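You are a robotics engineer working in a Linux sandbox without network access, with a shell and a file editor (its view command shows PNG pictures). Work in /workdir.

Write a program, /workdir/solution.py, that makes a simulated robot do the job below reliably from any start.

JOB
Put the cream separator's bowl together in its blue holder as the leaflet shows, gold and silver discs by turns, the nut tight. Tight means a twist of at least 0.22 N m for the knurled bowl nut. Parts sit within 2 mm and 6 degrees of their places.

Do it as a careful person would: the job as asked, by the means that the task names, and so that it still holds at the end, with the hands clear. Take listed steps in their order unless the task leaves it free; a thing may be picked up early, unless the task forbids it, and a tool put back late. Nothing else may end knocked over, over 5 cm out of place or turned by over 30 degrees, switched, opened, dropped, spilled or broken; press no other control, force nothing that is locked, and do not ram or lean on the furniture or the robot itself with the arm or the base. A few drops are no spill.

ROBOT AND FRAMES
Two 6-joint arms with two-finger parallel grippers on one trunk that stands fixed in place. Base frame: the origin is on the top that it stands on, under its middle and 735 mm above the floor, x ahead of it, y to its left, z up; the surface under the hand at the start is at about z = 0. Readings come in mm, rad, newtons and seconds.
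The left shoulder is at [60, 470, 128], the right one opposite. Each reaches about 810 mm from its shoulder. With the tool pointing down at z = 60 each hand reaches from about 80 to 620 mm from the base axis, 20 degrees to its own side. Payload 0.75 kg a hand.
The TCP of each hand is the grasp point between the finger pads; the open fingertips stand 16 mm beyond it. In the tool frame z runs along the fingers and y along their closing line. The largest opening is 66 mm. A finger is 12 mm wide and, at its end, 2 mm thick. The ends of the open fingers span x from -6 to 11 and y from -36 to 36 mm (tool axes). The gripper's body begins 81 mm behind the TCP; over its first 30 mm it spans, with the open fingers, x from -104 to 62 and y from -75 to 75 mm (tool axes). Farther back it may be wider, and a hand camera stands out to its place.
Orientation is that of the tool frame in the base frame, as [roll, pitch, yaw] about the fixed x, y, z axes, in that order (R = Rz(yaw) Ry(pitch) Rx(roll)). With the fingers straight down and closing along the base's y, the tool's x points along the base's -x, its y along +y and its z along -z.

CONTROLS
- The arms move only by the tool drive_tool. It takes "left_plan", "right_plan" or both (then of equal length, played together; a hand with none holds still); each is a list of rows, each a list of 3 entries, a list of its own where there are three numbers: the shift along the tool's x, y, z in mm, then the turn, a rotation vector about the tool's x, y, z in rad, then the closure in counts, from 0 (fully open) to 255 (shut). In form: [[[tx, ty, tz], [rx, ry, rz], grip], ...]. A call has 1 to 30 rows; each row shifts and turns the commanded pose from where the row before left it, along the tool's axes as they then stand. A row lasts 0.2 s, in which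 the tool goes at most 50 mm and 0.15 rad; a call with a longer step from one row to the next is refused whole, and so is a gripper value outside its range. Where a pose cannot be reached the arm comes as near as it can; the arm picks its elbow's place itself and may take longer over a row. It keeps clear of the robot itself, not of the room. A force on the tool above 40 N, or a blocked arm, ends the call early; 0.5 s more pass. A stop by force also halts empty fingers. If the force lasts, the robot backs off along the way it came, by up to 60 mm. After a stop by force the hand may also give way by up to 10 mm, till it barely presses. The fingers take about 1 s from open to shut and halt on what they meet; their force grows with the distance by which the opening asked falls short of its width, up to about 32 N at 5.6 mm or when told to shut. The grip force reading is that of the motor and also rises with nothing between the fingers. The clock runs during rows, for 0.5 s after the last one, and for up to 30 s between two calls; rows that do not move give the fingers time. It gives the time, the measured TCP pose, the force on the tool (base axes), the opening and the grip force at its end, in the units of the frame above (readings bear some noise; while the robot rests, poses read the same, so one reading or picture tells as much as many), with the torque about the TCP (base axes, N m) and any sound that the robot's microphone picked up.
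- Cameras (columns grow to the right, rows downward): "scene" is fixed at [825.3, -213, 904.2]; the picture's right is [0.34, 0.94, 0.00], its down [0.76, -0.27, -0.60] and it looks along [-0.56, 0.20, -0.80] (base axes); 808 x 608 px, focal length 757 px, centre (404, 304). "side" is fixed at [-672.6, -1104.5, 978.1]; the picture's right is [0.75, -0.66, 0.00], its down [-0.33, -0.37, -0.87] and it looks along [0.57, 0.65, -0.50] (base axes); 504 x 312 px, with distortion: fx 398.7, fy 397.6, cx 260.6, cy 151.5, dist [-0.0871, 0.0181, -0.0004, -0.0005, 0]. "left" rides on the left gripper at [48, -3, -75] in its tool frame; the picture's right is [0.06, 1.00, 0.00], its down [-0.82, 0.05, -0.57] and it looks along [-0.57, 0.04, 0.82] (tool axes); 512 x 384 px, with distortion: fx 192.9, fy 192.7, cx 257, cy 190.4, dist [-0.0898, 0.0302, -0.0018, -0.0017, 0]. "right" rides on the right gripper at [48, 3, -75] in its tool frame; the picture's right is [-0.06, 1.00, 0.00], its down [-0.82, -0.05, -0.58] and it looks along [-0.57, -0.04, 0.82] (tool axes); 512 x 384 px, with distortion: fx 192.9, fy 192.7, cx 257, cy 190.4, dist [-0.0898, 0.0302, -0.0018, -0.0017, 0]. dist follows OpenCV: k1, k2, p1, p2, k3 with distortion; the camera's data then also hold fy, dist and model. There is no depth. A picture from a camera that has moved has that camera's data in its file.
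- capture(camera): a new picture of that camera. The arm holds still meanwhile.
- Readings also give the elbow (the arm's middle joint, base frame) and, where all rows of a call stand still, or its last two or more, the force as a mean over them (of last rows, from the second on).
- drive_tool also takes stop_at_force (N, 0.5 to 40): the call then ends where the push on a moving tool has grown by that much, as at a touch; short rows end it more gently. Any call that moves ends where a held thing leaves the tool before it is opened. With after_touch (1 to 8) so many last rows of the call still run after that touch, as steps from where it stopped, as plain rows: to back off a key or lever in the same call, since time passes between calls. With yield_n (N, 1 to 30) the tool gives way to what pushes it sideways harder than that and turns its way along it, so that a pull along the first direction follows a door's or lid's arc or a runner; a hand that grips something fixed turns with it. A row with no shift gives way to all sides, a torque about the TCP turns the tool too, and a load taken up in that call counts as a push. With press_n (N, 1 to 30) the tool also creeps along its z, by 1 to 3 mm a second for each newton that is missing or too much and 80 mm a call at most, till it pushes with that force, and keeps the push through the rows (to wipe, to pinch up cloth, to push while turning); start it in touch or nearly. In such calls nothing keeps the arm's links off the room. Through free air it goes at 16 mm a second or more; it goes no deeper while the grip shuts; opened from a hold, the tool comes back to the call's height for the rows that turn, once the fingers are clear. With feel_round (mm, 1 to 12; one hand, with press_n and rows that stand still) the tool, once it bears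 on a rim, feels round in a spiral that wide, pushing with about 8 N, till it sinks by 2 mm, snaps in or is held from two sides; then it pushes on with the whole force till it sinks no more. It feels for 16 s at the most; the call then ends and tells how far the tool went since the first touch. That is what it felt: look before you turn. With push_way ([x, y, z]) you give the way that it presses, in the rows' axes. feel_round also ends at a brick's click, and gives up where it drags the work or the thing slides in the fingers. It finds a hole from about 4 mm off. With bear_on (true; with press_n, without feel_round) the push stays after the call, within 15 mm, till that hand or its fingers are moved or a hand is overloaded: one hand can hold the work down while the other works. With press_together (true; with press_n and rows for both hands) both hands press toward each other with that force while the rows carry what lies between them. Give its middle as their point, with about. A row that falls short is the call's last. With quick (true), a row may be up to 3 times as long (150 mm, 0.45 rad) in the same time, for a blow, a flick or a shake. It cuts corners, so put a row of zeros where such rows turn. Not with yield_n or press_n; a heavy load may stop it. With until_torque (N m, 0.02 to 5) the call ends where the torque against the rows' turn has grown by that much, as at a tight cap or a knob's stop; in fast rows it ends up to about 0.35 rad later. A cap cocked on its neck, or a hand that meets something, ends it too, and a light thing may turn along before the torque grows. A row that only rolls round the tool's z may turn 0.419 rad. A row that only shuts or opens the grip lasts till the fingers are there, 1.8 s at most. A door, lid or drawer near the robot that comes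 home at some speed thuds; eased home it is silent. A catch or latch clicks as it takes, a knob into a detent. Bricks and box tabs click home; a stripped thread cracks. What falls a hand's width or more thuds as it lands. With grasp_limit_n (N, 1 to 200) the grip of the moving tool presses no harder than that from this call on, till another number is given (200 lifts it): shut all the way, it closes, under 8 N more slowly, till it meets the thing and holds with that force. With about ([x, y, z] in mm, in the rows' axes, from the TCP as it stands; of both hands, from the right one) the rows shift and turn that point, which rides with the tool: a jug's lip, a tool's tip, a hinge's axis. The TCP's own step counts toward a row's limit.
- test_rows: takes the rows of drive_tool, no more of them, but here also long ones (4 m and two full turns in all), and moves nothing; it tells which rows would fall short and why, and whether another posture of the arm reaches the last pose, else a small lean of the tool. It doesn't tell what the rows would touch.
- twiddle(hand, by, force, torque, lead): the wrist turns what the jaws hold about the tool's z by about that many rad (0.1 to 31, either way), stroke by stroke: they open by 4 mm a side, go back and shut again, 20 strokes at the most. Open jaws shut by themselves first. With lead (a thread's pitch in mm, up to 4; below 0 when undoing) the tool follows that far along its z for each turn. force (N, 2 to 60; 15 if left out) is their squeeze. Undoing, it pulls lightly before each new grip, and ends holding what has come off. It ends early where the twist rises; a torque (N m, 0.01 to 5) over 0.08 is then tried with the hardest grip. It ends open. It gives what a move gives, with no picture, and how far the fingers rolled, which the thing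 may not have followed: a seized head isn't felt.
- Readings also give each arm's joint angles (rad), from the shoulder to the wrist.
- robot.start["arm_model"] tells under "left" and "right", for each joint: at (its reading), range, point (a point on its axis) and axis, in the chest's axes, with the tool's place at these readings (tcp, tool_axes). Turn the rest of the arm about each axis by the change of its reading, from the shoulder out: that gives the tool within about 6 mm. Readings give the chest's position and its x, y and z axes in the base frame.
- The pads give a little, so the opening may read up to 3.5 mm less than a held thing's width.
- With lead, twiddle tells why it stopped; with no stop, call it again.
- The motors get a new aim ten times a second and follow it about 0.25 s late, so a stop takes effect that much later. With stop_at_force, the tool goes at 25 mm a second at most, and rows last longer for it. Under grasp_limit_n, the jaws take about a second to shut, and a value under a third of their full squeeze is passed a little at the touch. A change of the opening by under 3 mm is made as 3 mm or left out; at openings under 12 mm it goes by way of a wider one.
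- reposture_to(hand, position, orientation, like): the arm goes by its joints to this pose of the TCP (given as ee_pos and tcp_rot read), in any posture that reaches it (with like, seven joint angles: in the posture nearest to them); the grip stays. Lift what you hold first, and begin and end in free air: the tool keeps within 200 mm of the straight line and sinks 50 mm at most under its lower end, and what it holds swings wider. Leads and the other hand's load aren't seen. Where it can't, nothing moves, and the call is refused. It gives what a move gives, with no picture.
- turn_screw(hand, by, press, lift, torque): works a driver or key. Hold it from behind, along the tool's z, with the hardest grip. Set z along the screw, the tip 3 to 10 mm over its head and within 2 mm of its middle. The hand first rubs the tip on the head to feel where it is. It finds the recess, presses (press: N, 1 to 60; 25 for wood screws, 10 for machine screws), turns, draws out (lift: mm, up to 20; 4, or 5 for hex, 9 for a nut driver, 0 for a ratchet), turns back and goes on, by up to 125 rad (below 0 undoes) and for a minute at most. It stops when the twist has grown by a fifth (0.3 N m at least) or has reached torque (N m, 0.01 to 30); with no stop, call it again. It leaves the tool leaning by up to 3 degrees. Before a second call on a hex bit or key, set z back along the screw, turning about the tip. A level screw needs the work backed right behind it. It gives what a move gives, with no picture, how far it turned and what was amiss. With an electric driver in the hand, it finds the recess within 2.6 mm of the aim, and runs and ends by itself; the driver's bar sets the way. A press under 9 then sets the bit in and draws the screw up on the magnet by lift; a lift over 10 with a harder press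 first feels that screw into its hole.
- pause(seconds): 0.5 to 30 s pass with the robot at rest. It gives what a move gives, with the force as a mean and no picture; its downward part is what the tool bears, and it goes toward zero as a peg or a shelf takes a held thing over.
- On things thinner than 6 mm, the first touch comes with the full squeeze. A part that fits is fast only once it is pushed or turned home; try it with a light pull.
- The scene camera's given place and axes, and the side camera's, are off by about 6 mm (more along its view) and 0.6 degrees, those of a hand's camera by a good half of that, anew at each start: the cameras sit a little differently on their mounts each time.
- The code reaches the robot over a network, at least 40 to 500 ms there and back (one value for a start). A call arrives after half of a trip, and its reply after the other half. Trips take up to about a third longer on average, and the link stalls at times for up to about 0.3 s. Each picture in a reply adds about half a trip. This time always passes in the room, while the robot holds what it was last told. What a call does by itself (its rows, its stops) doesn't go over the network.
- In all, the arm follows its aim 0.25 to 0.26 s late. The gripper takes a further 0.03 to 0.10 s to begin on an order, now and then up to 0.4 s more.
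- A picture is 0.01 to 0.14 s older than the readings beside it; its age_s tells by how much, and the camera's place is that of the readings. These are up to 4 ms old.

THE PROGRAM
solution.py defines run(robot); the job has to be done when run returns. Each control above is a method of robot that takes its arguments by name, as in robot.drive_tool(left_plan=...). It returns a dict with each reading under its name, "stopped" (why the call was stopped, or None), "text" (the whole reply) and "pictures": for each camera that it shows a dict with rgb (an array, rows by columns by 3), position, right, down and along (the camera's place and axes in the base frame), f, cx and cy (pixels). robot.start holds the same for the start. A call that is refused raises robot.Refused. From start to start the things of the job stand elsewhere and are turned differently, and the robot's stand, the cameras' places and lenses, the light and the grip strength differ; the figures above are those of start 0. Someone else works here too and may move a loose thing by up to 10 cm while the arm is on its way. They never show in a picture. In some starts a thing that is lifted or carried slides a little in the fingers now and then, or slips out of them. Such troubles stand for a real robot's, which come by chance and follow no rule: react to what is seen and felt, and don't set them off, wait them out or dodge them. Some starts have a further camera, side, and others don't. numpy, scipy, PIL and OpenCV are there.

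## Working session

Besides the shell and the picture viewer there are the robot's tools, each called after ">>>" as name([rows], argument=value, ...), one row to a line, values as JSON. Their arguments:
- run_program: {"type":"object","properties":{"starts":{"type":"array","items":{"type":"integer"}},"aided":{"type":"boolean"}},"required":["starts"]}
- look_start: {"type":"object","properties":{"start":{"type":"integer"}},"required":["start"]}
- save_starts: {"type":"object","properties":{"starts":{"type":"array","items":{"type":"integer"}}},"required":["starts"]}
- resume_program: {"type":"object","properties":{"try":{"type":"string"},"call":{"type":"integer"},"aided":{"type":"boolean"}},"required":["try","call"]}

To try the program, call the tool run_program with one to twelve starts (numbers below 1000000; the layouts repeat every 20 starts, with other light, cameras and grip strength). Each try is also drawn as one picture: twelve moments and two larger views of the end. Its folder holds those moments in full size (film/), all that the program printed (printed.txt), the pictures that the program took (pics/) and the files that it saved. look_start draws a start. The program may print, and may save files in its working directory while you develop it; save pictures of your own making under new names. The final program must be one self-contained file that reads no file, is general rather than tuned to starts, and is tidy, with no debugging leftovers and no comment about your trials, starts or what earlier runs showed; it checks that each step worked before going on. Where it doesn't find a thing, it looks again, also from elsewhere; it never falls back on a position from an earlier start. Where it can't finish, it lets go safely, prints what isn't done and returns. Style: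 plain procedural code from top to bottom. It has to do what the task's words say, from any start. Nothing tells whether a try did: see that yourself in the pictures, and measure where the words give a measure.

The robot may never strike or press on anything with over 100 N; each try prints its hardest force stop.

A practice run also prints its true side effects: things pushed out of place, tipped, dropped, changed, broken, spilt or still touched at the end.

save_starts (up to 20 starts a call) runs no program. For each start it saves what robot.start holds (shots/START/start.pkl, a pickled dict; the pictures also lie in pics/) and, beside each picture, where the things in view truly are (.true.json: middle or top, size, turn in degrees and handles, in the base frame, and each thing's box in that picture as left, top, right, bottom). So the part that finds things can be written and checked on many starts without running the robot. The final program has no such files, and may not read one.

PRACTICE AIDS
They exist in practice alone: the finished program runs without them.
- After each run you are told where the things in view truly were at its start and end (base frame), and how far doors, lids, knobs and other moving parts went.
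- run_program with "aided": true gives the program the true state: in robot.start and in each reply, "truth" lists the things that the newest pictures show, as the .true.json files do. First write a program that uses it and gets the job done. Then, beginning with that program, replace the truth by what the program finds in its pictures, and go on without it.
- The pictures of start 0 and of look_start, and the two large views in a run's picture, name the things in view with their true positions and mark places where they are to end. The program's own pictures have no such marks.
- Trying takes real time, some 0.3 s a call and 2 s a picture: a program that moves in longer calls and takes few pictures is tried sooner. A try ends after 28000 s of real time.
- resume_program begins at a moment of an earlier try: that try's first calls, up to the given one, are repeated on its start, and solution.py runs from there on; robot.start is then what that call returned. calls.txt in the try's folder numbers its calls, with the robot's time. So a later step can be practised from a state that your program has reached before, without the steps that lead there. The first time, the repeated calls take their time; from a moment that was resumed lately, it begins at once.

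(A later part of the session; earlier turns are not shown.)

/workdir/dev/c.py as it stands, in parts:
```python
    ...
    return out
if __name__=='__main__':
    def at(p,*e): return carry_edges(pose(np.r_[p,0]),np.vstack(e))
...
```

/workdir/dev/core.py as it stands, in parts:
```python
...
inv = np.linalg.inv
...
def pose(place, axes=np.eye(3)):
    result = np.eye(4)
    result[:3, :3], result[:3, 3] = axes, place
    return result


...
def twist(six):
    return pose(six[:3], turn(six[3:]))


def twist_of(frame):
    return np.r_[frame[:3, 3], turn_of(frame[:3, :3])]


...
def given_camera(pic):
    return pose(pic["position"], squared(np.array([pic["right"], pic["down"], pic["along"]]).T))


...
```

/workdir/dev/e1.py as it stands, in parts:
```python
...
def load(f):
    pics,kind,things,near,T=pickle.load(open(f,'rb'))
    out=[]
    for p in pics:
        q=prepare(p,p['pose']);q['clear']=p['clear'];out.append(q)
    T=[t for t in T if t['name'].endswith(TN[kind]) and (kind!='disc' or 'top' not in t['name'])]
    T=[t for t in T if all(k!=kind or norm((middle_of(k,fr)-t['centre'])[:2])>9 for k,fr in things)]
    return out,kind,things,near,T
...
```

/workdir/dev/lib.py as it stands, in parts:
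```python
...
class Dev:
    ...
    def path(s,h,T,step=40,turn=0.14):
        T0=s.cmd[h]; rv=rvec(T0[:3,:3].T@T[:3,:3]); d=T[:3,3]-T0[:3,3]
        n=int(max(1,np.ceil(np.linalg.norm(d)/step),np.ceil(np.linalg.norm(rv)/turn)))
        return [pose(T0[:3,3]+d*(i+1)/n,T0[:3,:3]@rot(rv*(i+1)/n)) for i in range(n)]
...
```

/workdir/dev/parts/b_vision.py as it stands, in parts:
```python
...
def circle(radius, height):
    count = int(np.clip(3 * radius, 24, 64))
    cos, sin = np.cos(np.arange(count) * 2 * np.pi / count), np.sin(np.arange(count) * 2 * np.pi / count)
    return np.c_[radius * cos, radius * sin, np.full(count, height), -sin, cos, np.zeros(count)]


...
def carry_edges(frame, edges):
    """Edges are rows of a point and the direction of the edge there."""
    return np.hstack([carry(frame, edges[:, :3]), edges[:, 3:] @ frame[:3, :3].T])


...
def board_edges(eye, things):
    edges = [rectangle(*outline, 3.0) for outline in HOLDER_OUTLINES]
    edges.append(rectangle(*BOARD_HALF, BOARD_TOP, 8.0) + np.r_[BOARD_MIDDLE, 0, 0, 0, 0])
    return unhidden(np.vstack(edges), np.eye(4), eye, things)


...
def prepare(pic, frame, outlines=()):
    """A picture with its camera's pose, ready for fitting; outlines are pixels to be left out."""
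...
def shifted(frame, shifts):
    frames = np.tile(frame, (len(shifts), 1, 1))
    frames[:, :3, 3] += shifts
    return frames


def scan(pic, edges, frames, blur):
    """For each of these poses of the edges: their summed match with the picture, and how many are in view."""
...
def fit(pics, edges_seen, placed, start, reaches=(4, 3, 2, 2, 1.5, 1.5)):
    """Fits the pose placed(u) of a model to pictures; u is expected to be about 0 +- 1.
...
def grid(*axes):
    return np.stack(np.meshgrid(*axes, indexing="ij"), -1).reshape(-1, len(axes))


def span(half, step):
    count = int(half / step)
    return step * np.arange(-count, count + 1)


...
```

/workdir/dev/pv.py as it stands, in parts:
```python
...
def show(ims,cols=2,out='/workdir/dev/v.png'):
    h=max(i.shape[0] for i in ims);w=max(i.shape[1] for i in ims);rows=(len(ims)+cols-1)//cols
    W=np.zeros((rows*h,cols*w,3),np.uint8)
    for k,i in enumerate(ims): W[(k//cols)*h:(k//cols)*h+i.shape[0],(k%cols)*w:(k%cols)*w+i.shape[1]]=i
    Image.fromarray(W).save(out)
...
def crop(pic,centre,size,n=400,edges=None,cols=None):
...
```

View /workdir/dev/v.png

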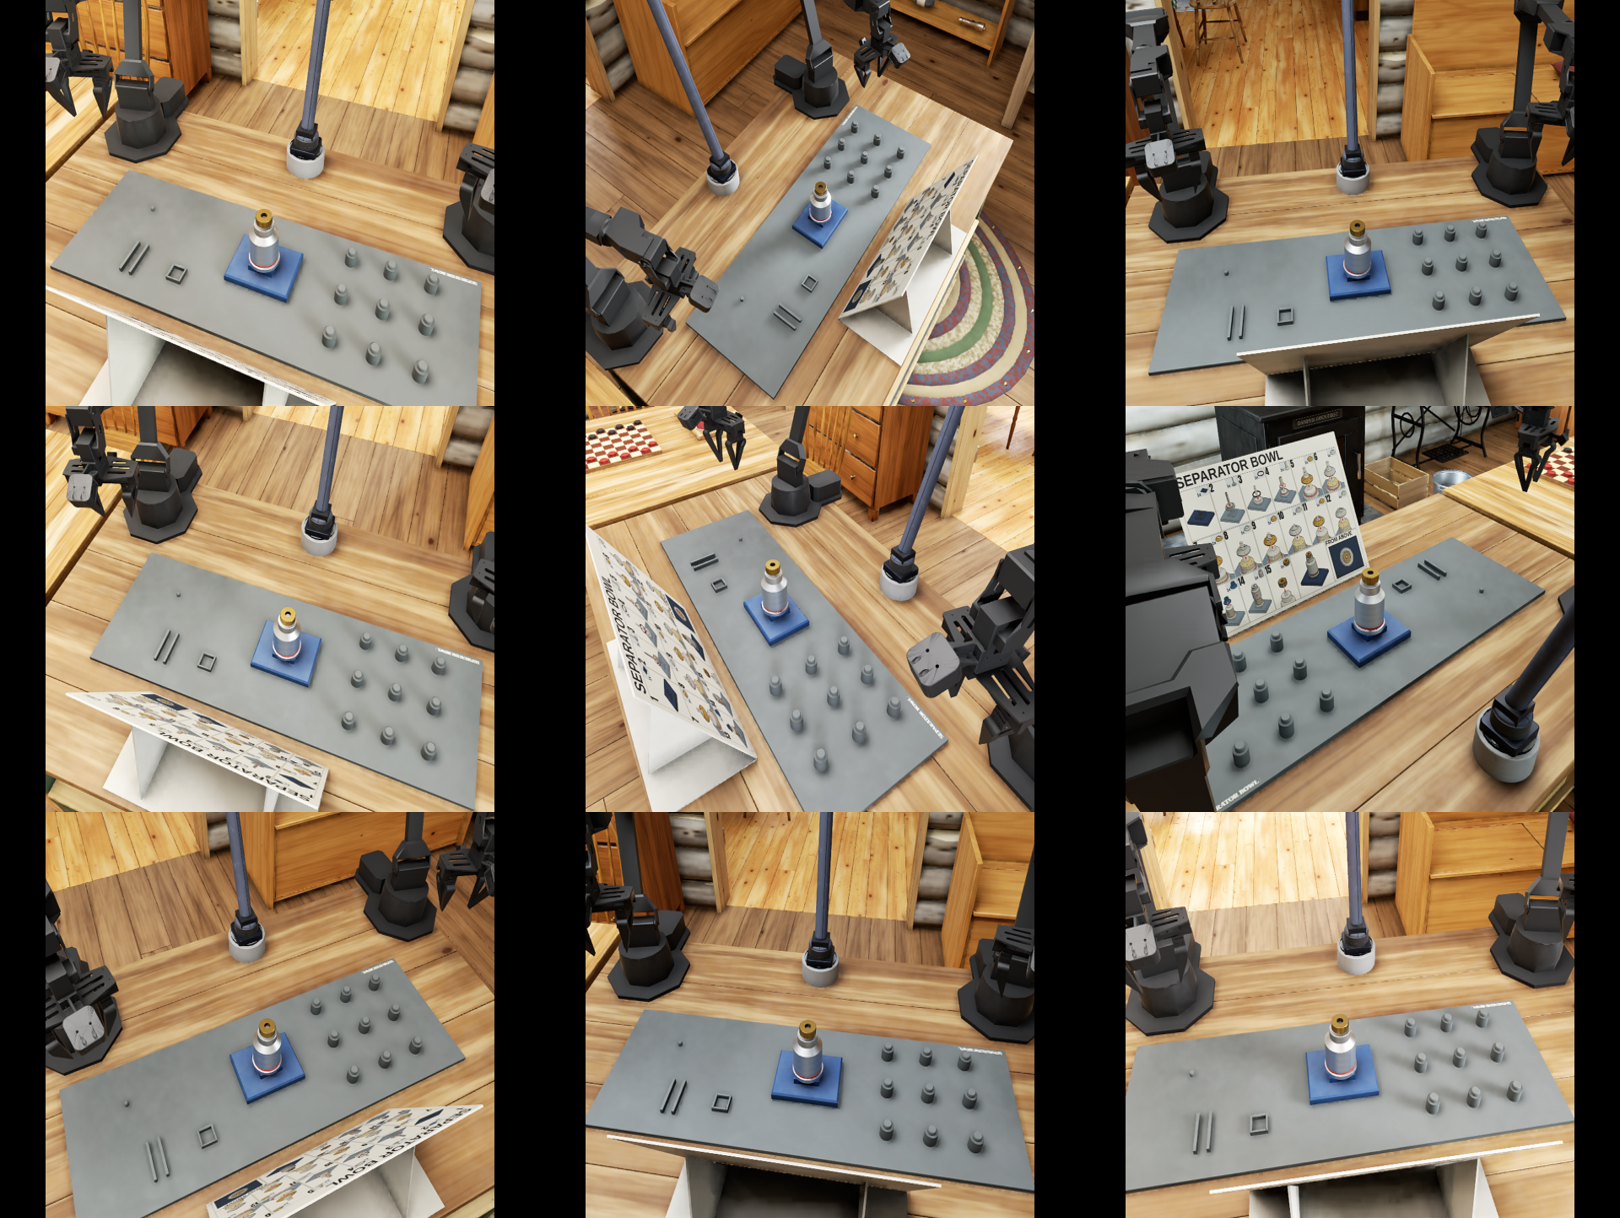

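```bash
cd /workdir; cat > /tmp/h.py <<'E'
import sys,json,glob,os
import numpy as np
for run in sys.argv[1:]:
    print(run)
    prev=None;out=[]
    for f in sorted(glob.glob(f'/workdir/runs/{run}/pics/*_left.json')):
        j=json.load(open(f));p=j['position'];a=j['along']
        out.append(f"{os.path.basename(f)[:3]}:({p[0]:.0f},{p[1]:.0f},{p[2]:.0f}|{a[2]:.2f})")
    print(' '.join(out[12:]))
E
python3 /tmp/h.py 041_start165 041_start167 041_start169; cat dev/full.py; cat dev/s.sh dev/o.sh dev/build.sh; ls dev
```

```text
041_start165
090:(199,139,183|-0.25) 219:(371,136,126|-0.45) 221:(371,138,103|-0.45) 232:(368,136,101|-0.46) 234:(294,-19,227|-0.45) 236:(294,-20,205|-0.45) 245:(295,-19,171|-0.45) 265:(296,-17,138|-0.47) 315:(318,247,128|-0.45) 317:(318,247,105|-0.45) 326:(318,248,107|-0.45) 328:(292,-13,215|-0.34) 330:(291,-13,194|-0.34) 339:(292,-10,162|-0.32) 359:(293,-9,134|-0.34) 383:(260,251,130|-0.46) 385:(259,249,106|-0.45) 397:(260,248,108|-0.45) 407:(261,247,110|-0.45) 409:(294,-18,223|-0.44) 411:(294,-18,203|-0.45) 420:(294,-16,171|-0.44) 440:(293,-17,151|-0.45) 443:(396,242,133|-0.42) 445:(395,242,105|-0.44) 455:(395,244,107|-0.46) 457:(289,-14,223|-0.39) 459:(289,-17,200|-0.38) 467:(291,-13,166|-0.37) 482:(292,-13,147|-0.39) 485:(255,247,133|-0.46) 487:(255,247,105|-0.47) 496:(254,251,107|-0.47) 498:(292,-14,214|-0.36) 500:(291,-14,198|-0.37) 507:(292,-14,165|-0.37) 521:(293,-12,148|-0.38) 523:(162,263,132|-0.45) 525:(165,264,106|-0.47) 537:(165,263,108|-0.46) 547:(166,267,110|-0.47) 549:(298,-17,222|-0.46) 551:(296,-19,200|-0.46) 558:(293,-19,172|-0.45) 578:(293,-17,168|-0.45) 580:(417,162,290|-0.80) 582:(347,242,283|-0.81) 584:(286,111,283|-0.81) 586:(213,228,285|-0.81) 588:(161,104,284|-0.82) 613:(182,207,270|-0.80) 615:(171,101,276|-0.81) 617:(236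,95,274|-0.80) 619:(272,156,273|-0.80) 660:(346,251,138|-0.39) 662:(343,248,117|-0.38) 670:(342,249,119|-0.40) 672:(291,-14,238|-0.39) 674:(292,-16,220|-0.38) 682:(292,-15,184|-0.37) 697:(290,-13,182|-0.37)
041_start167
084:(202,134,176|-0.26) 212:(374,143,131|-0.45) 214:(373,142,109|-0.44) 225:(372,142,107|-0.47) 228:(294,-14,235|-0.45) 230:(296,-15,210|-0.45) 238:(297,-12,175|-0.45) 264:(298,-6,139|-0.46) 316:(320,252,128|-0.44) 318:(319,251,107|-0.44) 328:(319,252,108|-0.45) 331:(296,-13,224|-0.46) 333:(296,-15,206|-0.45) 340:(296,-13,174|-0.45) 364:(296,-9,143|-0.45) 389:(181,210,272|-0.81) 391:(171,107,277|-0.82) 393:(236,100,277|-0.81) 395:(273,160,275|-0.79) 441:(396,249,127|-0.45) 443:(394,245,103|-0.45) 452:(397,244,106|-0.46) 454:(293,-8,216|-0.33) 456:(294,-9,201|-0.33) 463:(293,-9,165|-0.33) 479:(293,-8,144|-0.35) 481:(247,254,132|-0.42) 483:(247,252,106|-0.43) 494:(245,252,110|-0.45) 496:(291,-14,225|-0.43) 498:(293,-14,202|-0.42) 506:(296,-10,171|-0.42) 524:(296,-10,159|-0.42) 526:(169,265,130|-0.47) 528:(166,268,107|-0.48) 539:(169,274,109|-0.48) 541:(296,-13,224|-0.45) 543:(297,-13,209|-0.45) 552:(296,-13,173|-0.44) 571:(295,-11,162|-0.45) 573:(260,250,132|-0.48) 576:(256,251,107|-0.47) 586:(254,257,108|-0.48) 588:(292,-0,207|-0.23) 590:(292,-2,189|-0.22) 597:(293,-2,155|-0.22) 611:(292,1,150|-0.24) 613:(345,252,145|-0.40) 615:(345,252,119|-0.39) 624:(341,257,119|-0.40) 626:(293,-6,240|-0.38) 628:(294,-10,221|-0.38) 635:(296,-10,187|-0.38) 649:(295,-10,184|-0.39)
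041_start169
083:(202,136,172|-0.30) 210:(376,141,126|-0.49) 212:(372,140,100|-0.48) 222:(370,143,93|-0.50) 224:(290,-7,211|-0.34) 226:(291,-8,188|-0.34) 233:(292,-7,154|-0.34) 256:(289,-5,120|-0.34) 284:(258,200,270|-0.83) 286:(264,95,273|-0.80) 289:(328,94,275|-0.82) 291:(352,161,270|-0.85) 354:(322,252,127|-0.51) 356:(322,249,103|-0.50) 366:(323,249,104|-0.51) 368:(298,-16,224|-0.48) 371:(299,-16,200|-0.48) 377:(296,-14,169|-0.48) 401:(293,-13,137|-0.48) 447:(383,237,126|-0.51) 449:(382,237,103|-0.49) 459:(380,237,101|-0.51) 461:(287,2,195|-0.21) 463:(288,-2,176|-0.21) 470:(288,1,142|-0.20) 491:(283,8,118|-0.22) 493:(278,27,263|-0.65) 495:(249,-16,231|-0.57) 497:(256,89,193|-0.43) 499:(328,18,221|-0.65) 591:(230,339,125|-0.50) 593:(230,337,102|-0.50) 603:(233,336,105|-0.50) 613:(232,335,107|-0.50) 615:(298,-19,218|-0.50) 617:(300,-17,195|-0.50) 624:(296,-16,173|-0.50) 648:(294,-12,168|-0.48) 650:(309,328,128|-0.48) 652:(308,330,105|-0.49) 663:(304,331,106|-0.50) 665:(296,-12,219|-0.47) 667:(296,-14,202|-0.47) 675:(293,-13,168|-0.46) 689:(294,-10,161|-0.47) 692:(380,323,142|-0.40) 694:(380,324,114|-0.42) 702:(378,325,114|-0.43) 704:(294,-11,232|-0.42) 706:(294,-14,211|-0.41) 715:(294,-10,179|-0.40) 729:(292,-8,180|-0.40)
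import sys; sys.path.insert(0,'/workdir/dev')
import wrap,core
def run(robot): wrap.main(robot,core.run)
#!/bin/sh
sh /workdir/dev/o.sh $1 | grep -E "^(DROP|STOCK|doubt|Trying|Stopped|put|The |Trace|#|pick|=====)" | grep -v thud | sed -e 's/Trying again: /T: /' -e 's/stopped in row/row/' -e 's/; the commanded.*//' | awk '/^=====/{h=$0;n=0;next} /^pick/{if(n==0){p=$0;next}} {if(n==0){print h; if(p)print p;p=""};n=1;print}' | cut -c1-${2:-170}
#!/bin/sh
# compact view of out.txt: sink steps joined on one line
python3 - "$@" <<'P'
import sys,re
L=open('/workdir/runs/%s/out.txt'%sys.argv[1]).read().split('\n');steps=len(sys.argv)>2 and sys.argv[2]=='s';buf=[]
for l in L:
    l=re.sub(r' +',' ',l).replace('[ ','[').replace(' ]',']');l=re.sub(r'(\.\d\d)\d+',r'\1',l)
    if l.startswith(' . '):
        v=[float(x) for x in re.findall(r'-?[\d.]+',l[3:])];buf.append('%.1f,%.1f,%.0f'%tuple(v[:3]));continue
    if buf and steps: print('    ',' '.join(buf))
    buf=[]
    print(l[:400])
P
cat /workdir/dev/parts/[a-z]_*.py > /workdir/dev/core.py
__pycache__
an1.py
an2.py
an3.py
build.sh
c.py
cal1.pkl
cal1.py
cal2.pkl
cal2.py
core.py
drop.py
e1.py
ed.py
expo.py
final.py
fing.py
fing2.py
full.py
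inject.py
kin1.py
lib.py
m0.png
m1.png
mont.py
nut1.py
nut2.py
nut3.py
o.sh
parts
parts_041
pf.py
pf2.py
pv.py
replay.py
res.py
res2.py
s.sh
t1.py
t2.py
t3.py
tm.py
v.png
vis.py
w.png
wrap.py
```

```bash
cd /workdir; sed -i 's/_left.json/_right.json/; s/out\[12:\]/out[28:]/' /tmp/h.py; python3 /tmp/h.py 041_start165 041_start167 041_start169; cat dev/wrap.py; cat dev/parts/z_dev.py
```

```text
041_start165
168:(409,-430,158|-0.81) 177:(410,-431,159|-0.82) 179:(300,-110,300|-0.83) 182:(301,-110,280|-0.83) 185:(303,-111,273|-0.83) 215:(300,-116,202|-0.82) 269:(302,19,122|-0.55) 271:(302,21,104|-0.55) 279:(302,23,104|-0.57) 281:(280,-148,219|-0.36) 284:(277,-149,200|-0.35) 292:(275,-145,160|-0.35) 311:(272,-149,130|-0.36) 362:(377,-291,139|-0.80) 364:(291,-320,274|-0.81) 366:(389,-323,276|-0.85) 369:(393,-257,272|-0.82) 371:(335,-227,271|-0.79) 373:(415,-426,270|-0.82) 375:(432,-474,276|-0.84) 377:(417,-413,273|-0.81) 380:(429,-361,271|-0.79) 592:(206,34,135|-0.67) 594:(215,34,114|-0.67) 603:(218,34,122|-0.65) 623:(215,35,136|-0.66) 625:(218,32,111|-0.66) 631:(218,33,106|-0.69) 633:(293,-131,236|-0.66) 635:(293,-132,219|-0.67) 643:(292,-128,182|-0.66) 657:(291,-131,180|-0.68) 700:(260,-263,205|-0.81) 702:(259,-263,181|-0.81) 711:(258,-264,184|-0.82) 713:(301,-111,291|-0.82) 715:(304,-110,266|-0.83) 722:(305,-111,228|-0.83) 737:(303,-112,224|-0.84) 739:(217,-427,143|-0.77) 741:(227,-433,126|-0.82) 750:(224,-436,128|-0.81) 753:(379,-59,265|-0.83) 755:(377,-59,245|-0.85) 757:(377,-60,243|-0.85) 775:(335,-38,257|-0.83) 778:(375,-62,246|-0.84) 791:(373,-64,230|-0.85) 793:(374,-62,245|-0.84) 805:(374,-64,226|-0.84) 807:(374,-61,241|-0.84) 818:(376,-63,224|-0.84) 823:(376,-62,225|-0.84) 829:(375,-62,224|-0.84) 835:(376,-63,224|-0.84) 851:(376,-90,249|-0.85)
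041_start167
160:(278,-333,160|-0.82) 170:(278,-333,161|-0.83) 173:(305,-117,302|-0.83) 175:(306,-116,278|-0.82) 177:(305,-118,272|-0.82) 209:(304,-121,203|-0.82) 268:(306,14,126|-0.55) 270:(307,17,104|-0.56) 279:(307,21,100|-0.57) 282:(289,-143,230|-0.53) 284:(288,-144,213|-0.53) 292:(289,-141,174|-0.53) 312:(287,-144,145|-0.54) 368:(222,27,139|-0.67) 370:(222,29,116|-0.66) 380:(221,28,120|-0.66) 398:(222,23,137|-0.67) 400:(225,28,115|-0.67) 410:(221,32,112|-0.68) 412:(297,-135,243|-0.67) 414:(298,-134,226|-0.66) 422:(296,-133,185|-0.66) 438:(296,-134,167|-0.67) 652:(125,-282,193|-0.75) 654:(129,-283,170|-0.75) 662:(128,-284,172|-0.75) 664:(304,-117,289|-0.83) 666:(306,-116,266|-0.83) 675:(305,-117,228|-0.83) 693:(302,-119,223|-0.83) 695:(256,-460,150|-0.84) 697:(260,-469,125|-0.84) 706:(261,-468,128|-0.84) 709:(374,-61,262|-0.83) 711:(380,-57,243|-0.81) 713:(380,-58,233|-0.81) 725:(342,-31,250|-0.79) 728:(379,-61,237|-0.83) 737:(376,-62,228|-0.83) 742:(378,-62,228|-0.83) 747:(377,-62,228|-0.83) 752:(379,-62,229|-0.83) 754:(378,-61,239|-0.83) 768:(376,-64,227|-0.84) 774:(375,-64,228|-0.84) 786:(378,-83,249|-0.84)
041_start169
157:(275,-404,162|-0.84) 168:(273,-404,165|-0.84) 170:(310,-126,304|-0.84) 172:(310,-125,284|-0.85) 175:(311,-126,278|-0.85) 206:(305,-133,207|-0.84) 260:(318,9,138|-0.61) 262:(317,11,116|-0.62) 272:(317,12,123|-0.60) 294:(314,4,131|-0.56) 296:(313,4,107|-0.56) 306:(316,7,118|-0.54) 319:(313,4,111|-0.56) 321:(286,-157,235|-0.55) 323:(287,-159,216|-0.56) 332:(286,-155,177|-0.56) 350:(285,-159,148|-0.58) 404:(232,20,147|-0.74) 406:(232,22,124|-0.74) 416:(231,22,119|-0.76) 418:(293,-151,235|-0.59) 420:(292,-152,216|-0.59) 428:(291,-150,178|-0.59) 444:(291,-152,157|-0.60) 502:(338,-95,238|-0.99) 504:(339,-94,217|-0.99) 515:(338,-93,216|-0.99) 517:(310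,-123,259|-0.85) 519:(310,-123,239|-0.85) 527:(307,-123,202|-0.85) 544:(307,-122,188|-0.86) 546:(222,83,125|-0.40) 548:(222,83,100|-0.42) 558:(222,80,93|-0.45) 561:(282,-163,222|-0.41) 563:(284,-165,200|-0.42) 571:(285,-163,163|-0.42) 587:(282,-168,150|-0.43) 733:(181,-256,207|-0.83) 735:(180,-255,184|-0.83) 743:(178,-257,187|-0.84) 745:(313,-128,300|-0.84) 747:(313,-128,272|-0.85) 756:(312,-127,233|-0.85) 771:(311,-128,229|-0.85) 774:(176,-334,149|-0.81) 776:(183,-332,126|-0.83) 785:(181,-332,129|-0.84) 787:(385,-74,268|-0.79) 789:(386,-74,246|-0.80) 792:(383,-75,237|-0.80) 808:(344,-48,258|-0.83) 812:(381,-75,246|-0.80) 824:(382,-78,229|-0.80) 829:(382,-78,228|-0.80) 835:(384,-76,229|-0.80) 840:(385,-75,230|-0.80) 844:(384,-76,239|-0.79) 856:(383,-76,226|-0.80) 863:(384,-76,225|-0.79) 875:(387,-95,248|-0.78)
"""Development wrapper: records every call, silences stdout."""
import sys,pickle,time,traceback,copy
sys.path.insert(0,'/workdir/dev')
import numpy as np
np.set_printoptions(precision=2,suppress=True,linewidth=200)
def strip(r):
    r=dict(r)
    if r.get('pictures'): r['pictures']={c:{k:v for k,v in p.items() if k!='rgb'} for c,p in r['pictures'].items()}
    return r
class Rec:
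    def __init__(s,robot): s._r=robot;s.start=robot.start;s.Refused=robot.Refused;s.log=[('start',{},strip(robot.start))]
    def __getattr__(s,name):
        f=getattr(s._r,name)
        def call(**kw):
            try: r=f(**kw)
            except s.Refused as e: s.log.append((name,kw,{'refused':str(e)}));print('REFUSED',e);raise
            s.log.append((name,kw,strip(r)))
            if r.get('stopped'):print('#%d STOPPED'%(len(s.log)-1),r['stopped'])
            if name!='capture':
                for line in r['text'].split('\n'):
                    if 'sound' in line.lower() or 'heard' in line.lower():print('#%d'%(len(s.log)-1),line)
            return r
        return call
def main(robot,body):
    out=sys.stdout;sys.stdout=open('out.txt','w',buffering=1);rec=Rec(robot);t=time.process_time();msg=None
    try: msg=body(rec)
    except Exception: traceback.print_exc(file=sys.stdout);msg='EXC '+traceback.format_exc().split('\n')[-2]
    pickle.dump(rec.log,open('log.pkl','wb'));sys.stdout.close();sys.stdout=out
    print(msg,'calls',len(rec.log),'cpu %.0f'%(time.process_time()-t))


def note(*a):
    print(*[np.round(x, 3) if isinstance(x, (float, np.ndarray)) else x for x in a])


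def keep(name, what):
    import pickle
    pickle.dump(what, open(name + ".pkl", "wb"))


def truth(cell):
    robot=cell['robot']
    if not robot.log[0][2].get('truth'): return
    H=cell.setdefault('H',np.array(([t['centre'] for t in robot.log[0][2]['truth'] if 'holder' in t['name']] or [[0,0,0]])[0])*[1,1,0])
    T=[l[2]['truth'] for l in robot.log if l[2].get('truth')][-1]
    T=sorted([t for t in T if 'separ' not in t['name'] and norm((np.array(t['centre'])-H)[:2])<60],key=lambda t:t['foot_top_z'][0])
    print('   TRUE #%d'%(len(robot.log)-1),' '.join('%s(%d,%d) %d-%d t%d'%(t['name'].split()[-2][:3]+t['name'].split()[-1][:3],*(np.array(t['centre'])-H)[:2],*t['foot_top_z'],t['tilt']) for t in T))


def checkpoint(cell, name):
    n=len(cell['robot'].log)-1;k=cell['k']=cell.get('k',-1)+1
    keep('cell%d'%k,({a:b for a,b in cell.items() if a!='robot'},n));print('=====',k,name,'#',n)
```

```bash
cd /workdir; cat > /tmp/m2.py <<'E'
import sys; sys.path.insert(0,'/workdir/dev')
from pv import *
ims=[]
for a in sys.argv[1:]:
    run,n=a.split(':')
    ims.append(np.array(Image.open(f'/workdir/runs/{run}/pics/{n}.png').convert('RGB')))
show(ims,3)
E
python3 /tmp/m2.py 041_start169:262_right 041_start169:272_right 041_start169:296_right 041_start167:370_right 041_start167:380_right 041_start167:400_right 041_start165:594_right 041_start165:603_right 041_start165:625_right; cat dev/replay.py
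```

```text
"""A robot that replays a logged try (valid while the calls are the same)."""
import sys,pickle,glob; sys.path.insert(0,'/workdir/dev')
import numpy as np
from PIL import Image
class End(BaseException): pass
class Replay:
    class Refused(Exception): pass
    def __init__(s,run,at=0,until=10**9):
        s.L=pickle.load(open(f'/workdir/runs/{run}/log.pkl','rb'));s.i=at;s.until=until;d=f'/workdir/runs/{run}/pics/'
        files=sorted((f for f in glob.glob(d+'*.png') if '/000_' not in f),key=lambda f:int(f.split('/')[-1].split('_')[0]))
        caps=[i for i,l in enumerate(s.L) if l[0]=='capture'];s.files=dict(zip(caps,files[len(files)-len(caps):]))
        s.start=s.L[0][2];s.log=s.L[:at+1]
        for c,p in (s.start.get('pictures') or {}).items():
            try: p['rgb']=np.array(Image.open(d+f'000_{c}.png').convert('RGB'))
            except FileNotFoundError: pass
    def reply(s,i):
        r=dict(s.L[i][2])
        if i in s.files: r['pictures']={c:dict(p,rgb=np.array(Image.open(s.files[i]).convert('RGB'))) for c,p in r['pictures'].items()}
        return r
    def __getattr__(s,name):
        def call(**kw):
            s.i+=1
            if s.i>=len(s.L) or s.i>s.until or s.L[s.i][0]!=name: raise End(s.i,name)
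            s.log.append(s.L[s.i]);return s.reply(s.i)
        return call
def cell_at(run,k):
    cell,n=pickle.load(open(f'/workdir/runs/{run}/cell{k}.pkl','rb'));cell['robot']=Replay(run,n);return cell
```

View /workdir/dev/v.png

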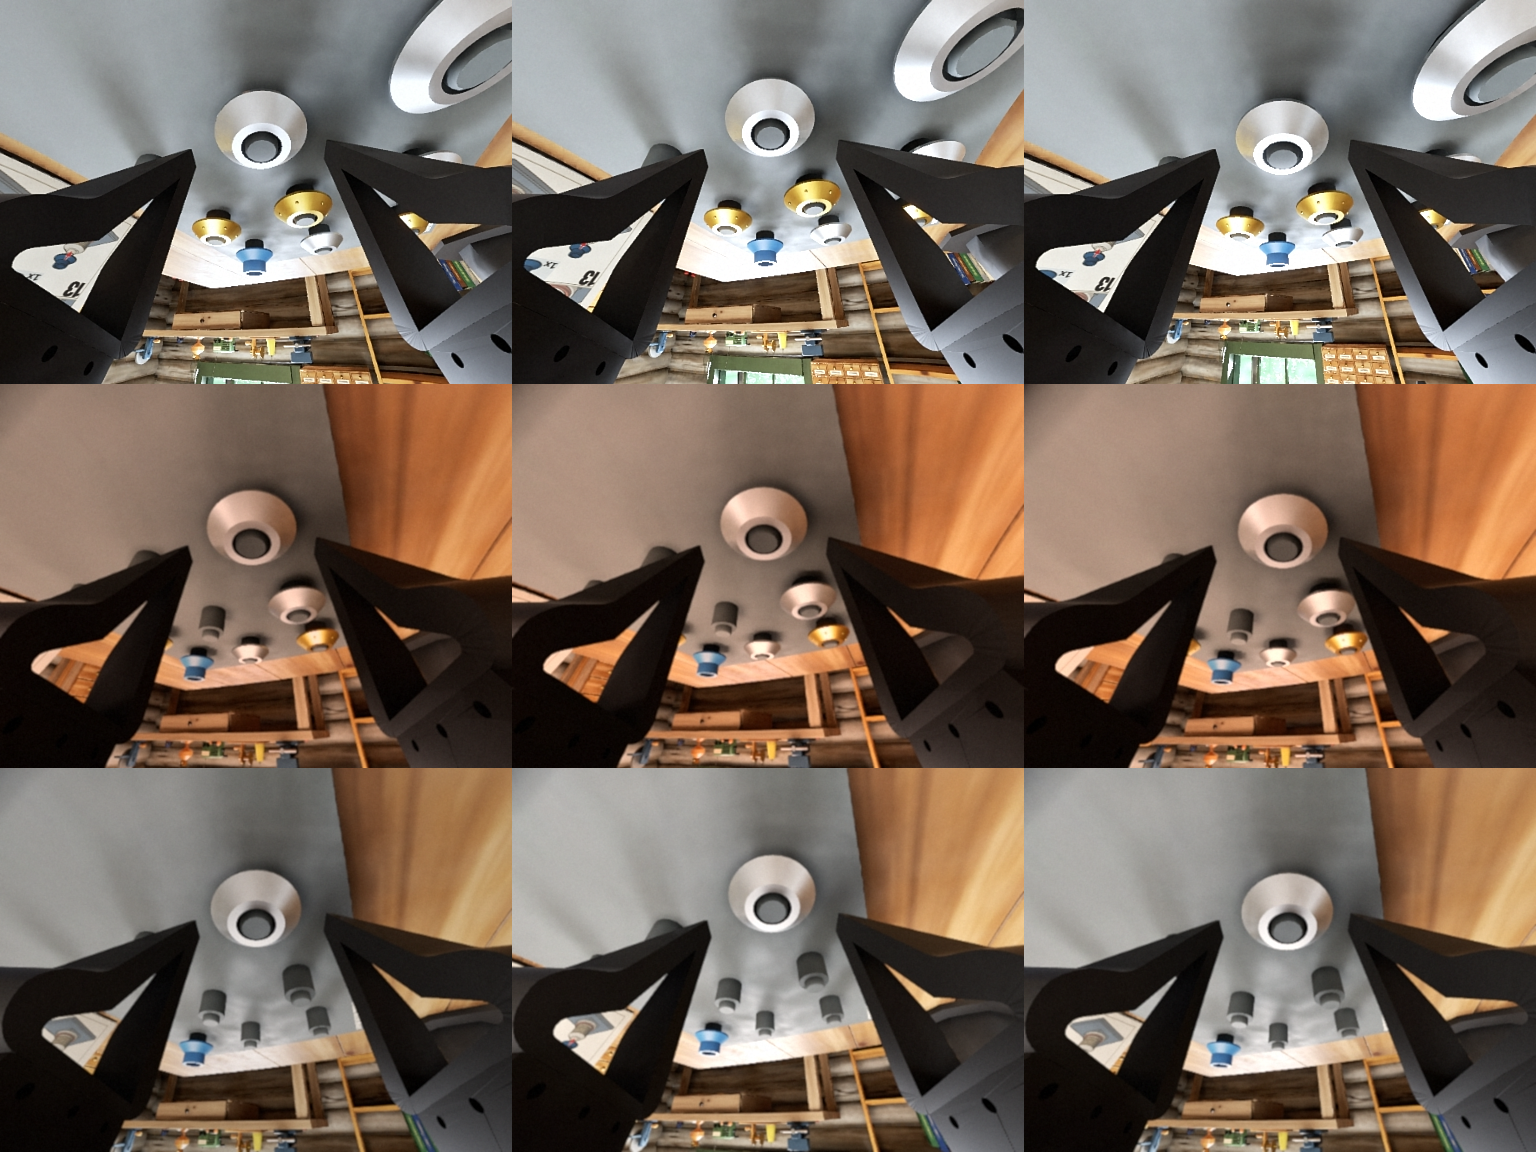

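```bash
cd /workdir; cat dev/final.py; cat dev/ed.py; ls /tmp/ed.py; grep -n "note(\|truth(\|checkpoint(" dev/parts/[a-y]*.py | cut -c1-170; cat dev/res.py; cat dev/inject.py
```

```text
"""Writes the standalone solution.py from the parts, without the development lines, and checks it."""
import glob,re,ast,builtins
text=''.join(open(f).read() for f in sorted(glob.glob('/workdir/dev/parts/[a-y]_*.py')))
drop=re.compile(r'^\s*(note\(|truth\(cell\)|checkpoint\(|change = twist_of\(inv\(hand\)|if support < 0\.75 .*note\()')
lines=[l for l in text.split('\n') if not drop.match(l)]
text='\n'.join(lines).rstrip()+'\n';open('/workdir/solution.py','w').write(text)
tree=ast.parse(text)
loads={n.id for n in ast.walk(tree) if isinstance(n,ast.Name) and isinstance(n.ctx,ast.Load)}
top=[n.name for n in tree.body if isinstance(n,(ast.FunctionDef,ast.ClassDef))]+[m.id for n in tree.body if isinstance(n,ast.Assign) for t in n.targets for m in ast.walk(t) if isinstance(m,ast.Name)]
print('unused',[n for n in top if n not in loads],'twice',{n for n in top if top.count(n)>1})
for f in tree.body:
    if isinstance(f,ast.FunctionDef):
        names=[n for n in ast.walk(f) if isinstance(n,ast.Name)]
        stored={n.id for n in names if isinstance(n.ctx,ast.Store)}|{a.arg for a in ast.walk(f) if isinstance(a,ast.arg)}|{g.name for g in ast.walk(f) if isinstance(g,(ast.FunctionDef,ast.ExceptHandler)) and g is not f}
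        used={n.id for n in names if isinstance(n.ctx,ast.Load)}
        bad=used-stored-set(top)-set(dir(builtins))-{'cv2','np','Rotation'};idle=stored-used-{'_',None};shadow=stored&set(top)
        if bad or idle or shadow: print(f.name,'undefined',bad,'idle',idle,'shadows',shadow)
print(len(lines),'lines; long:',[i+1 for i,l in enumerate(lines) if len(l)>120])
def sub(f,a,b):
    p='/workdir/dev/parts/'+f;s=open(p).read();assert s.count(a)==1,(f,a,s.count(a));open(p,'w').write(s.replace(a,b))
def between(f,a,b,new):
    p='/workdir/dev/parts/'+f;s=open(p).read();i=s.index(a);j=s.index(b,i) if b else len(s);open(p,'w').write(s[:i]+new+s[j:])
/tmp/ed.py
dev/parts/c_motion.py:154:        note("   .", way_to_goal(), arm["push"] - least_push, share)
dev/parts/c_motion.py:247:    note("  shake", forward(arm, arm["q"])[0][:3, 3] - forward(arm, q)[0][:3, 3], lag[:3] * 1000, arm["width"])
dev/parts/f_grip.py:44:            note("doubt", part["name"], middle, part["support"])
dev/parts/f_grip.py:47:            note("found", part["name"], middle_of(kind, part["frame"]), lean_of(part["frame"]), part["support"])
dev/parts/f_grip.py:212:    if support < 0.75 or norm(change[:3]) > 1: note("hold", part["name"], support, change, arm["width"])
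dev/parts/f_grip.py:237:        note("pick", part["name"], arm["name"], heading, tilt, part["frame"][:3, 3], lean_of(part["frame"]))
dev/parts/f_grip.py:245:        note("  near", way() @ hand_at(arm)[:3, :3])
dev/parts/f_grip.py:250:    note("  at", way())
dev/parts/f_grip.py:338:        note("put", hand[:3, 3], heading_of(hand), np.arccos(-hand[2, 2]), lean_of(hand @ part["in hand"]))
dev/parts/g_fit.py:45:        note("foot", angle, support)
dev/parts/g_fit.py:61:    note("  down", height, way_to(arm, goal), lean_of(hand_at(arm) @ arm["held"]["in hand"]))
dev/parts/g_fit.py:110:        note("spread", (goal - hand_at(arm))[:3, 3])
dev/parts/g_fit.py:123:    note("sits", found, name, miss, lean_of(part["frame"]), part.get("support"))
dev/parts/g_fit.py:159:    truth(cell)
dev/parts/g_fit.py:198:        note("nut", nut["frame"][:3, 3] - place[:3, 3], way, np.arccos(-hand_at(arm)[2, 2]))
dev/parts/g_fit.py:225:    note("twists", friction, np.array(twists), cell["robot"].log[-1][2][arm["name"] + "_finger_force"])
dev/parts/g_fit.py:316:    note([(p['name'],p['frame'][:3,3].round().tolist(),round(float(p['support']),2)) for p in cell['parts'] if p['support']<.8], len(cell["parts"])
dev/parts/g_fit.py:340:            checkpoint(cell, name)
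dev/parts/g_fit.py:343:        checkpoint(cell, "tighten")
"""python3 dev/res.py RUN K : writes solution.py that resumes RUN before step K; prints the call number"""
import sys,pickle
run,k=sys.argv[1],int(sys.argv[2])
sys.path.insert(0,'/workdir/dev')
cell,n=pickle.load(open(f'/workdir/runs/{run}/cell{k}.pkl','rb'))
n+=cell.get('n0',0)
open('/workdir/solution.py','w').write(f'''import sys; sys.path.insert(0,'/workdir/dev')
import wrap,pickle
from core import *
def body(robot):
    cell,n=pickle.load(open('/workdir/runs/{run}/cell{k}.pkl','rb'));cell['robot']=robot;cell['k']={k}-1;cell['n0']={n}
    for j,p in enumerate([p for p in cell['parts'] if p['seated']]):
        if p['kind']!='nut': p['frame']=raised(cell['axis'],min([s for m,s in STEPS if m==p['name']],key=lambda s:abs(s+28-p['frame'][2,3])))
    part=[p for p in cell['parts'] if p['name']=='nut'];part=part and part[0];seat=STEPS[-1][1]
    try:
        for name,seat in STEPS[{k}:{sys.argv[3] if len(sys.argv)>3 else 99}]:
            checkpoint(cell,name);part=add_part(cell,name,seat)
        if {len(sys.argv)<=3}: checkpoint(cell,'tighten');print('TIGHT',tighten(cell,part,seat))
    except Trouble as t: print('Stopped',t)
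    stand_clear(cell)
def run(robot): wrap.main(robot,body)
''')
print(run,n)
"""Full job with deliberate drops (aided runs only)."""
import sys; sys.path.insert(0,'/workdir/dev')
import wrap,core
from core import *
P={'spindle':.4,'ring':.3,'distributor':.5,'disc':.1,'top disc':.7,'hood':.7,'nut':.7}
def body(robot):
    rng=np.random.default_rng(int(abs(robot.start['left_ee_pos'][0]*1000+robot.start['right_ee_pos'][1]*77)))
    H=np.array([t['centre'] for t in robot.start['truth'] if 'holder' in t['name']][0])*[1,1,0]
    plain=core.deliver;done=set();stock=core.search
    def deliver(cell,arm,seat):
        part=arm['held'];kind=part['kind']
        if cell['k'] not in done and rng.random()<P[kind]:
            hand=hand_at(arm);lean=rng.uniform(.5,.9) if 'disc' not in kind else rng.uniform(0,.6)
            for _ in range(30):
                a=rng.uniform(0,6.3);axes=turn(lean*np.array([np.cos(a),np.sin(a),0]))@hand[:3,:3]
                goal=pose(hand[:3,3]+np.r_[rng.uniform(-25,25,2),rng.uniform(15,60)],axes)
                if goal[2,2]<-.5 and room_for(goal,66,obstacles(cell,part))>15 and path_through(arm,[raised(hand,30),goal]):
                    drive(cell,arm,path_through(arm,[raised(hand,30),goal]),15.);f=hand_at(arm)@part['in hand']
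                    for g in(0,255): robot.drive_tool(**{arm['name']+'_plan':[[[0,0,0],[0,0,0],g]]*3})
                    T=robot.capture(camera='scene')['truth']
                    T=sorted(T,key=lambda t:norm((np.array(t['centre'])-H-f[:3,3])[:2])+(0 if t['tilt']>25 else 40))[:2]
                    print('DROP',part['name'],f[:3,3].round(),'->',[(t['name'].split()[-2:],(np.array(t['centre'])-H).round().astype(int).tolist(),t['tilt']) for t in T]);break
        done.add(cell['k']);plain(cell,arm,seat)
    def take_stock(cell,pics,kind,near=None,distance=0.):
        n=len(cell['parts']);things=things_in(cell);stock(cell,pics,kind,near,distance)
        if distance:
            k=cell['s']=cell.get('s',0)+1;T=[l[2]['truth'] for l in robot.log if l[2].get('truth')][-1]
            keep('stock%d'%k,([{a:b for a,b in p.items() if a not in('maps','tones')} for p in pics],kind,things,near,[dict(t,centre=np.array(t['centre'])-H) for t in T]))
            print('STOCK',k,kind,near.round(),[(p['name'],middle_of(kind,p['frame']).round().tolist(),round(np.degrees(lean_of(p['frame']))),round(float(p['support']),2)) for p in cell['parts'][n:]])
    core.deliver=deliver;core.search=take_stock
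    try: core.run(robot)
    finally: core.deliver=plain;core.search=stock
def run(robot): wrap.main(robot,body)
```

```bash
cd /workdir; cat > /tmp/peg.py <<'E'
import sys,json; sys.path.insert(0,'/workdir/dev')
from pv import *
def load(run,n):
    j=json.load(open(f'/workdir/runs/{run}/pics/{n}.json'));j['rgb']=np.array(Image.open(f'/workdir/runs/{run}/pics/{n}.png').convert('RGB'));return j
# camera pose by the board alone
def posed(run,n,H):
    j=load(run,n);g=pose(-np.array(H))@given_camera(j);pic=prepare(j,g)
    edges=board_edges(g[:3,3],[]);best=None
    sp=np.array([15,15,10,.06,.06,.06])
    rng=np.random.default_rng(0)
    def placed(u): return g@inv(twist(u*sp))@inv(g)
    tries=[]
    for u in rng.normal(size=(300,6))*[0,0,.5,.7,.7,.7]:
        shifts=grid(span(45,3),span(45,3),[0.])
        t,c=scan(pic,edges[::4],shifted(placed(u),shifts),2.0);s=t/(c+20)
        moved=pose(shifts[s.argmax()])@placed(u)
        tries.append((s.max(),twist_of(inv(g)@inv(moved)@g)/sp))
    r=max((fit([pic],lambda f,e:edges,placed,u,(8,6,4,3,2,2,1.5,1.5)) for _,u in sorted(tries,key=lambda t:-t[0])[:6]),key=lambda r:r[2])
    print(n,r[2],r[3]);pic['pose']=g@twist(r[0]*sp);return pic
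if __name__=='__main__':
    ims=[]
    for n,peg in (('548_left',(-85,255,0)),('557_left',(-85,340,0)),('535_left',(-85,255,0))):
        pic=posed('041_start162',n,(335,-85,0))
        E=[carry_edges(pose(peg),circle(11,9)),carry_edges(pose(peg),circle(11,31)),carry_edges(pose(peg),circle(8,37))]
        ims.append(crop(pic,np.array(peg)+[0,0,22],35,500,E))
    show(ims,3)
E
python3 /tmp/peg.py
```

```text
548_left 0.5291688 656
557_left 0.6309506 226
535_left 0.53876114 572
```

View /workdir/dev/v.png

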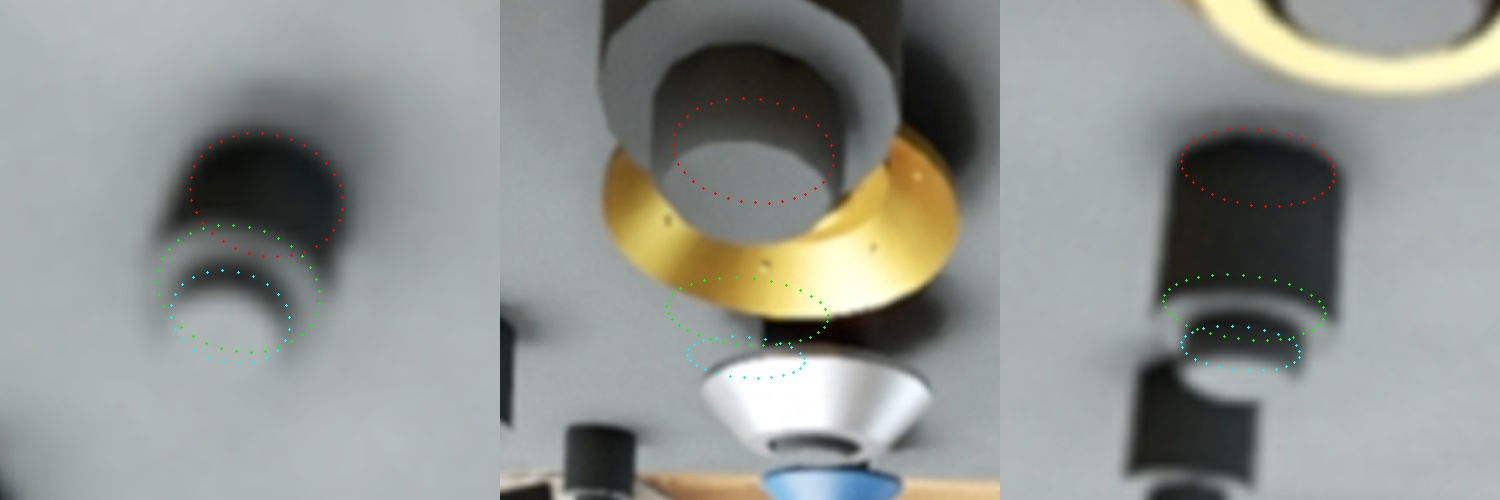

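```bash
cd /workdir; cat > /tmp/z.py <<'E'
import sys,json; sys.path.insert(0,'/workdir/dev');sys.path.insert(0,'/tmp')
from pv import *
from peg import load,posed
ims=[]
for n,c in (('548_left',(268,182)),('550_left',(253,155)),('553_left',(277,97)),('555_left',(279,120)),('557_left',(250,60)),('535_left',(250,117))):
    im=load('041_start162',n)['rgb'];h=60
    M=np.array([[500/2/h,0,250-c[0]*250/h],[0,250/h,250-c[1]*250/h]])
    ims.append(cv2.warpAffine(im,M,(500,500),flags=cv2.INTER_CUBIC))
show(ims,3)
E
python3 /tmp/z.py
```

```text
(no output)
```

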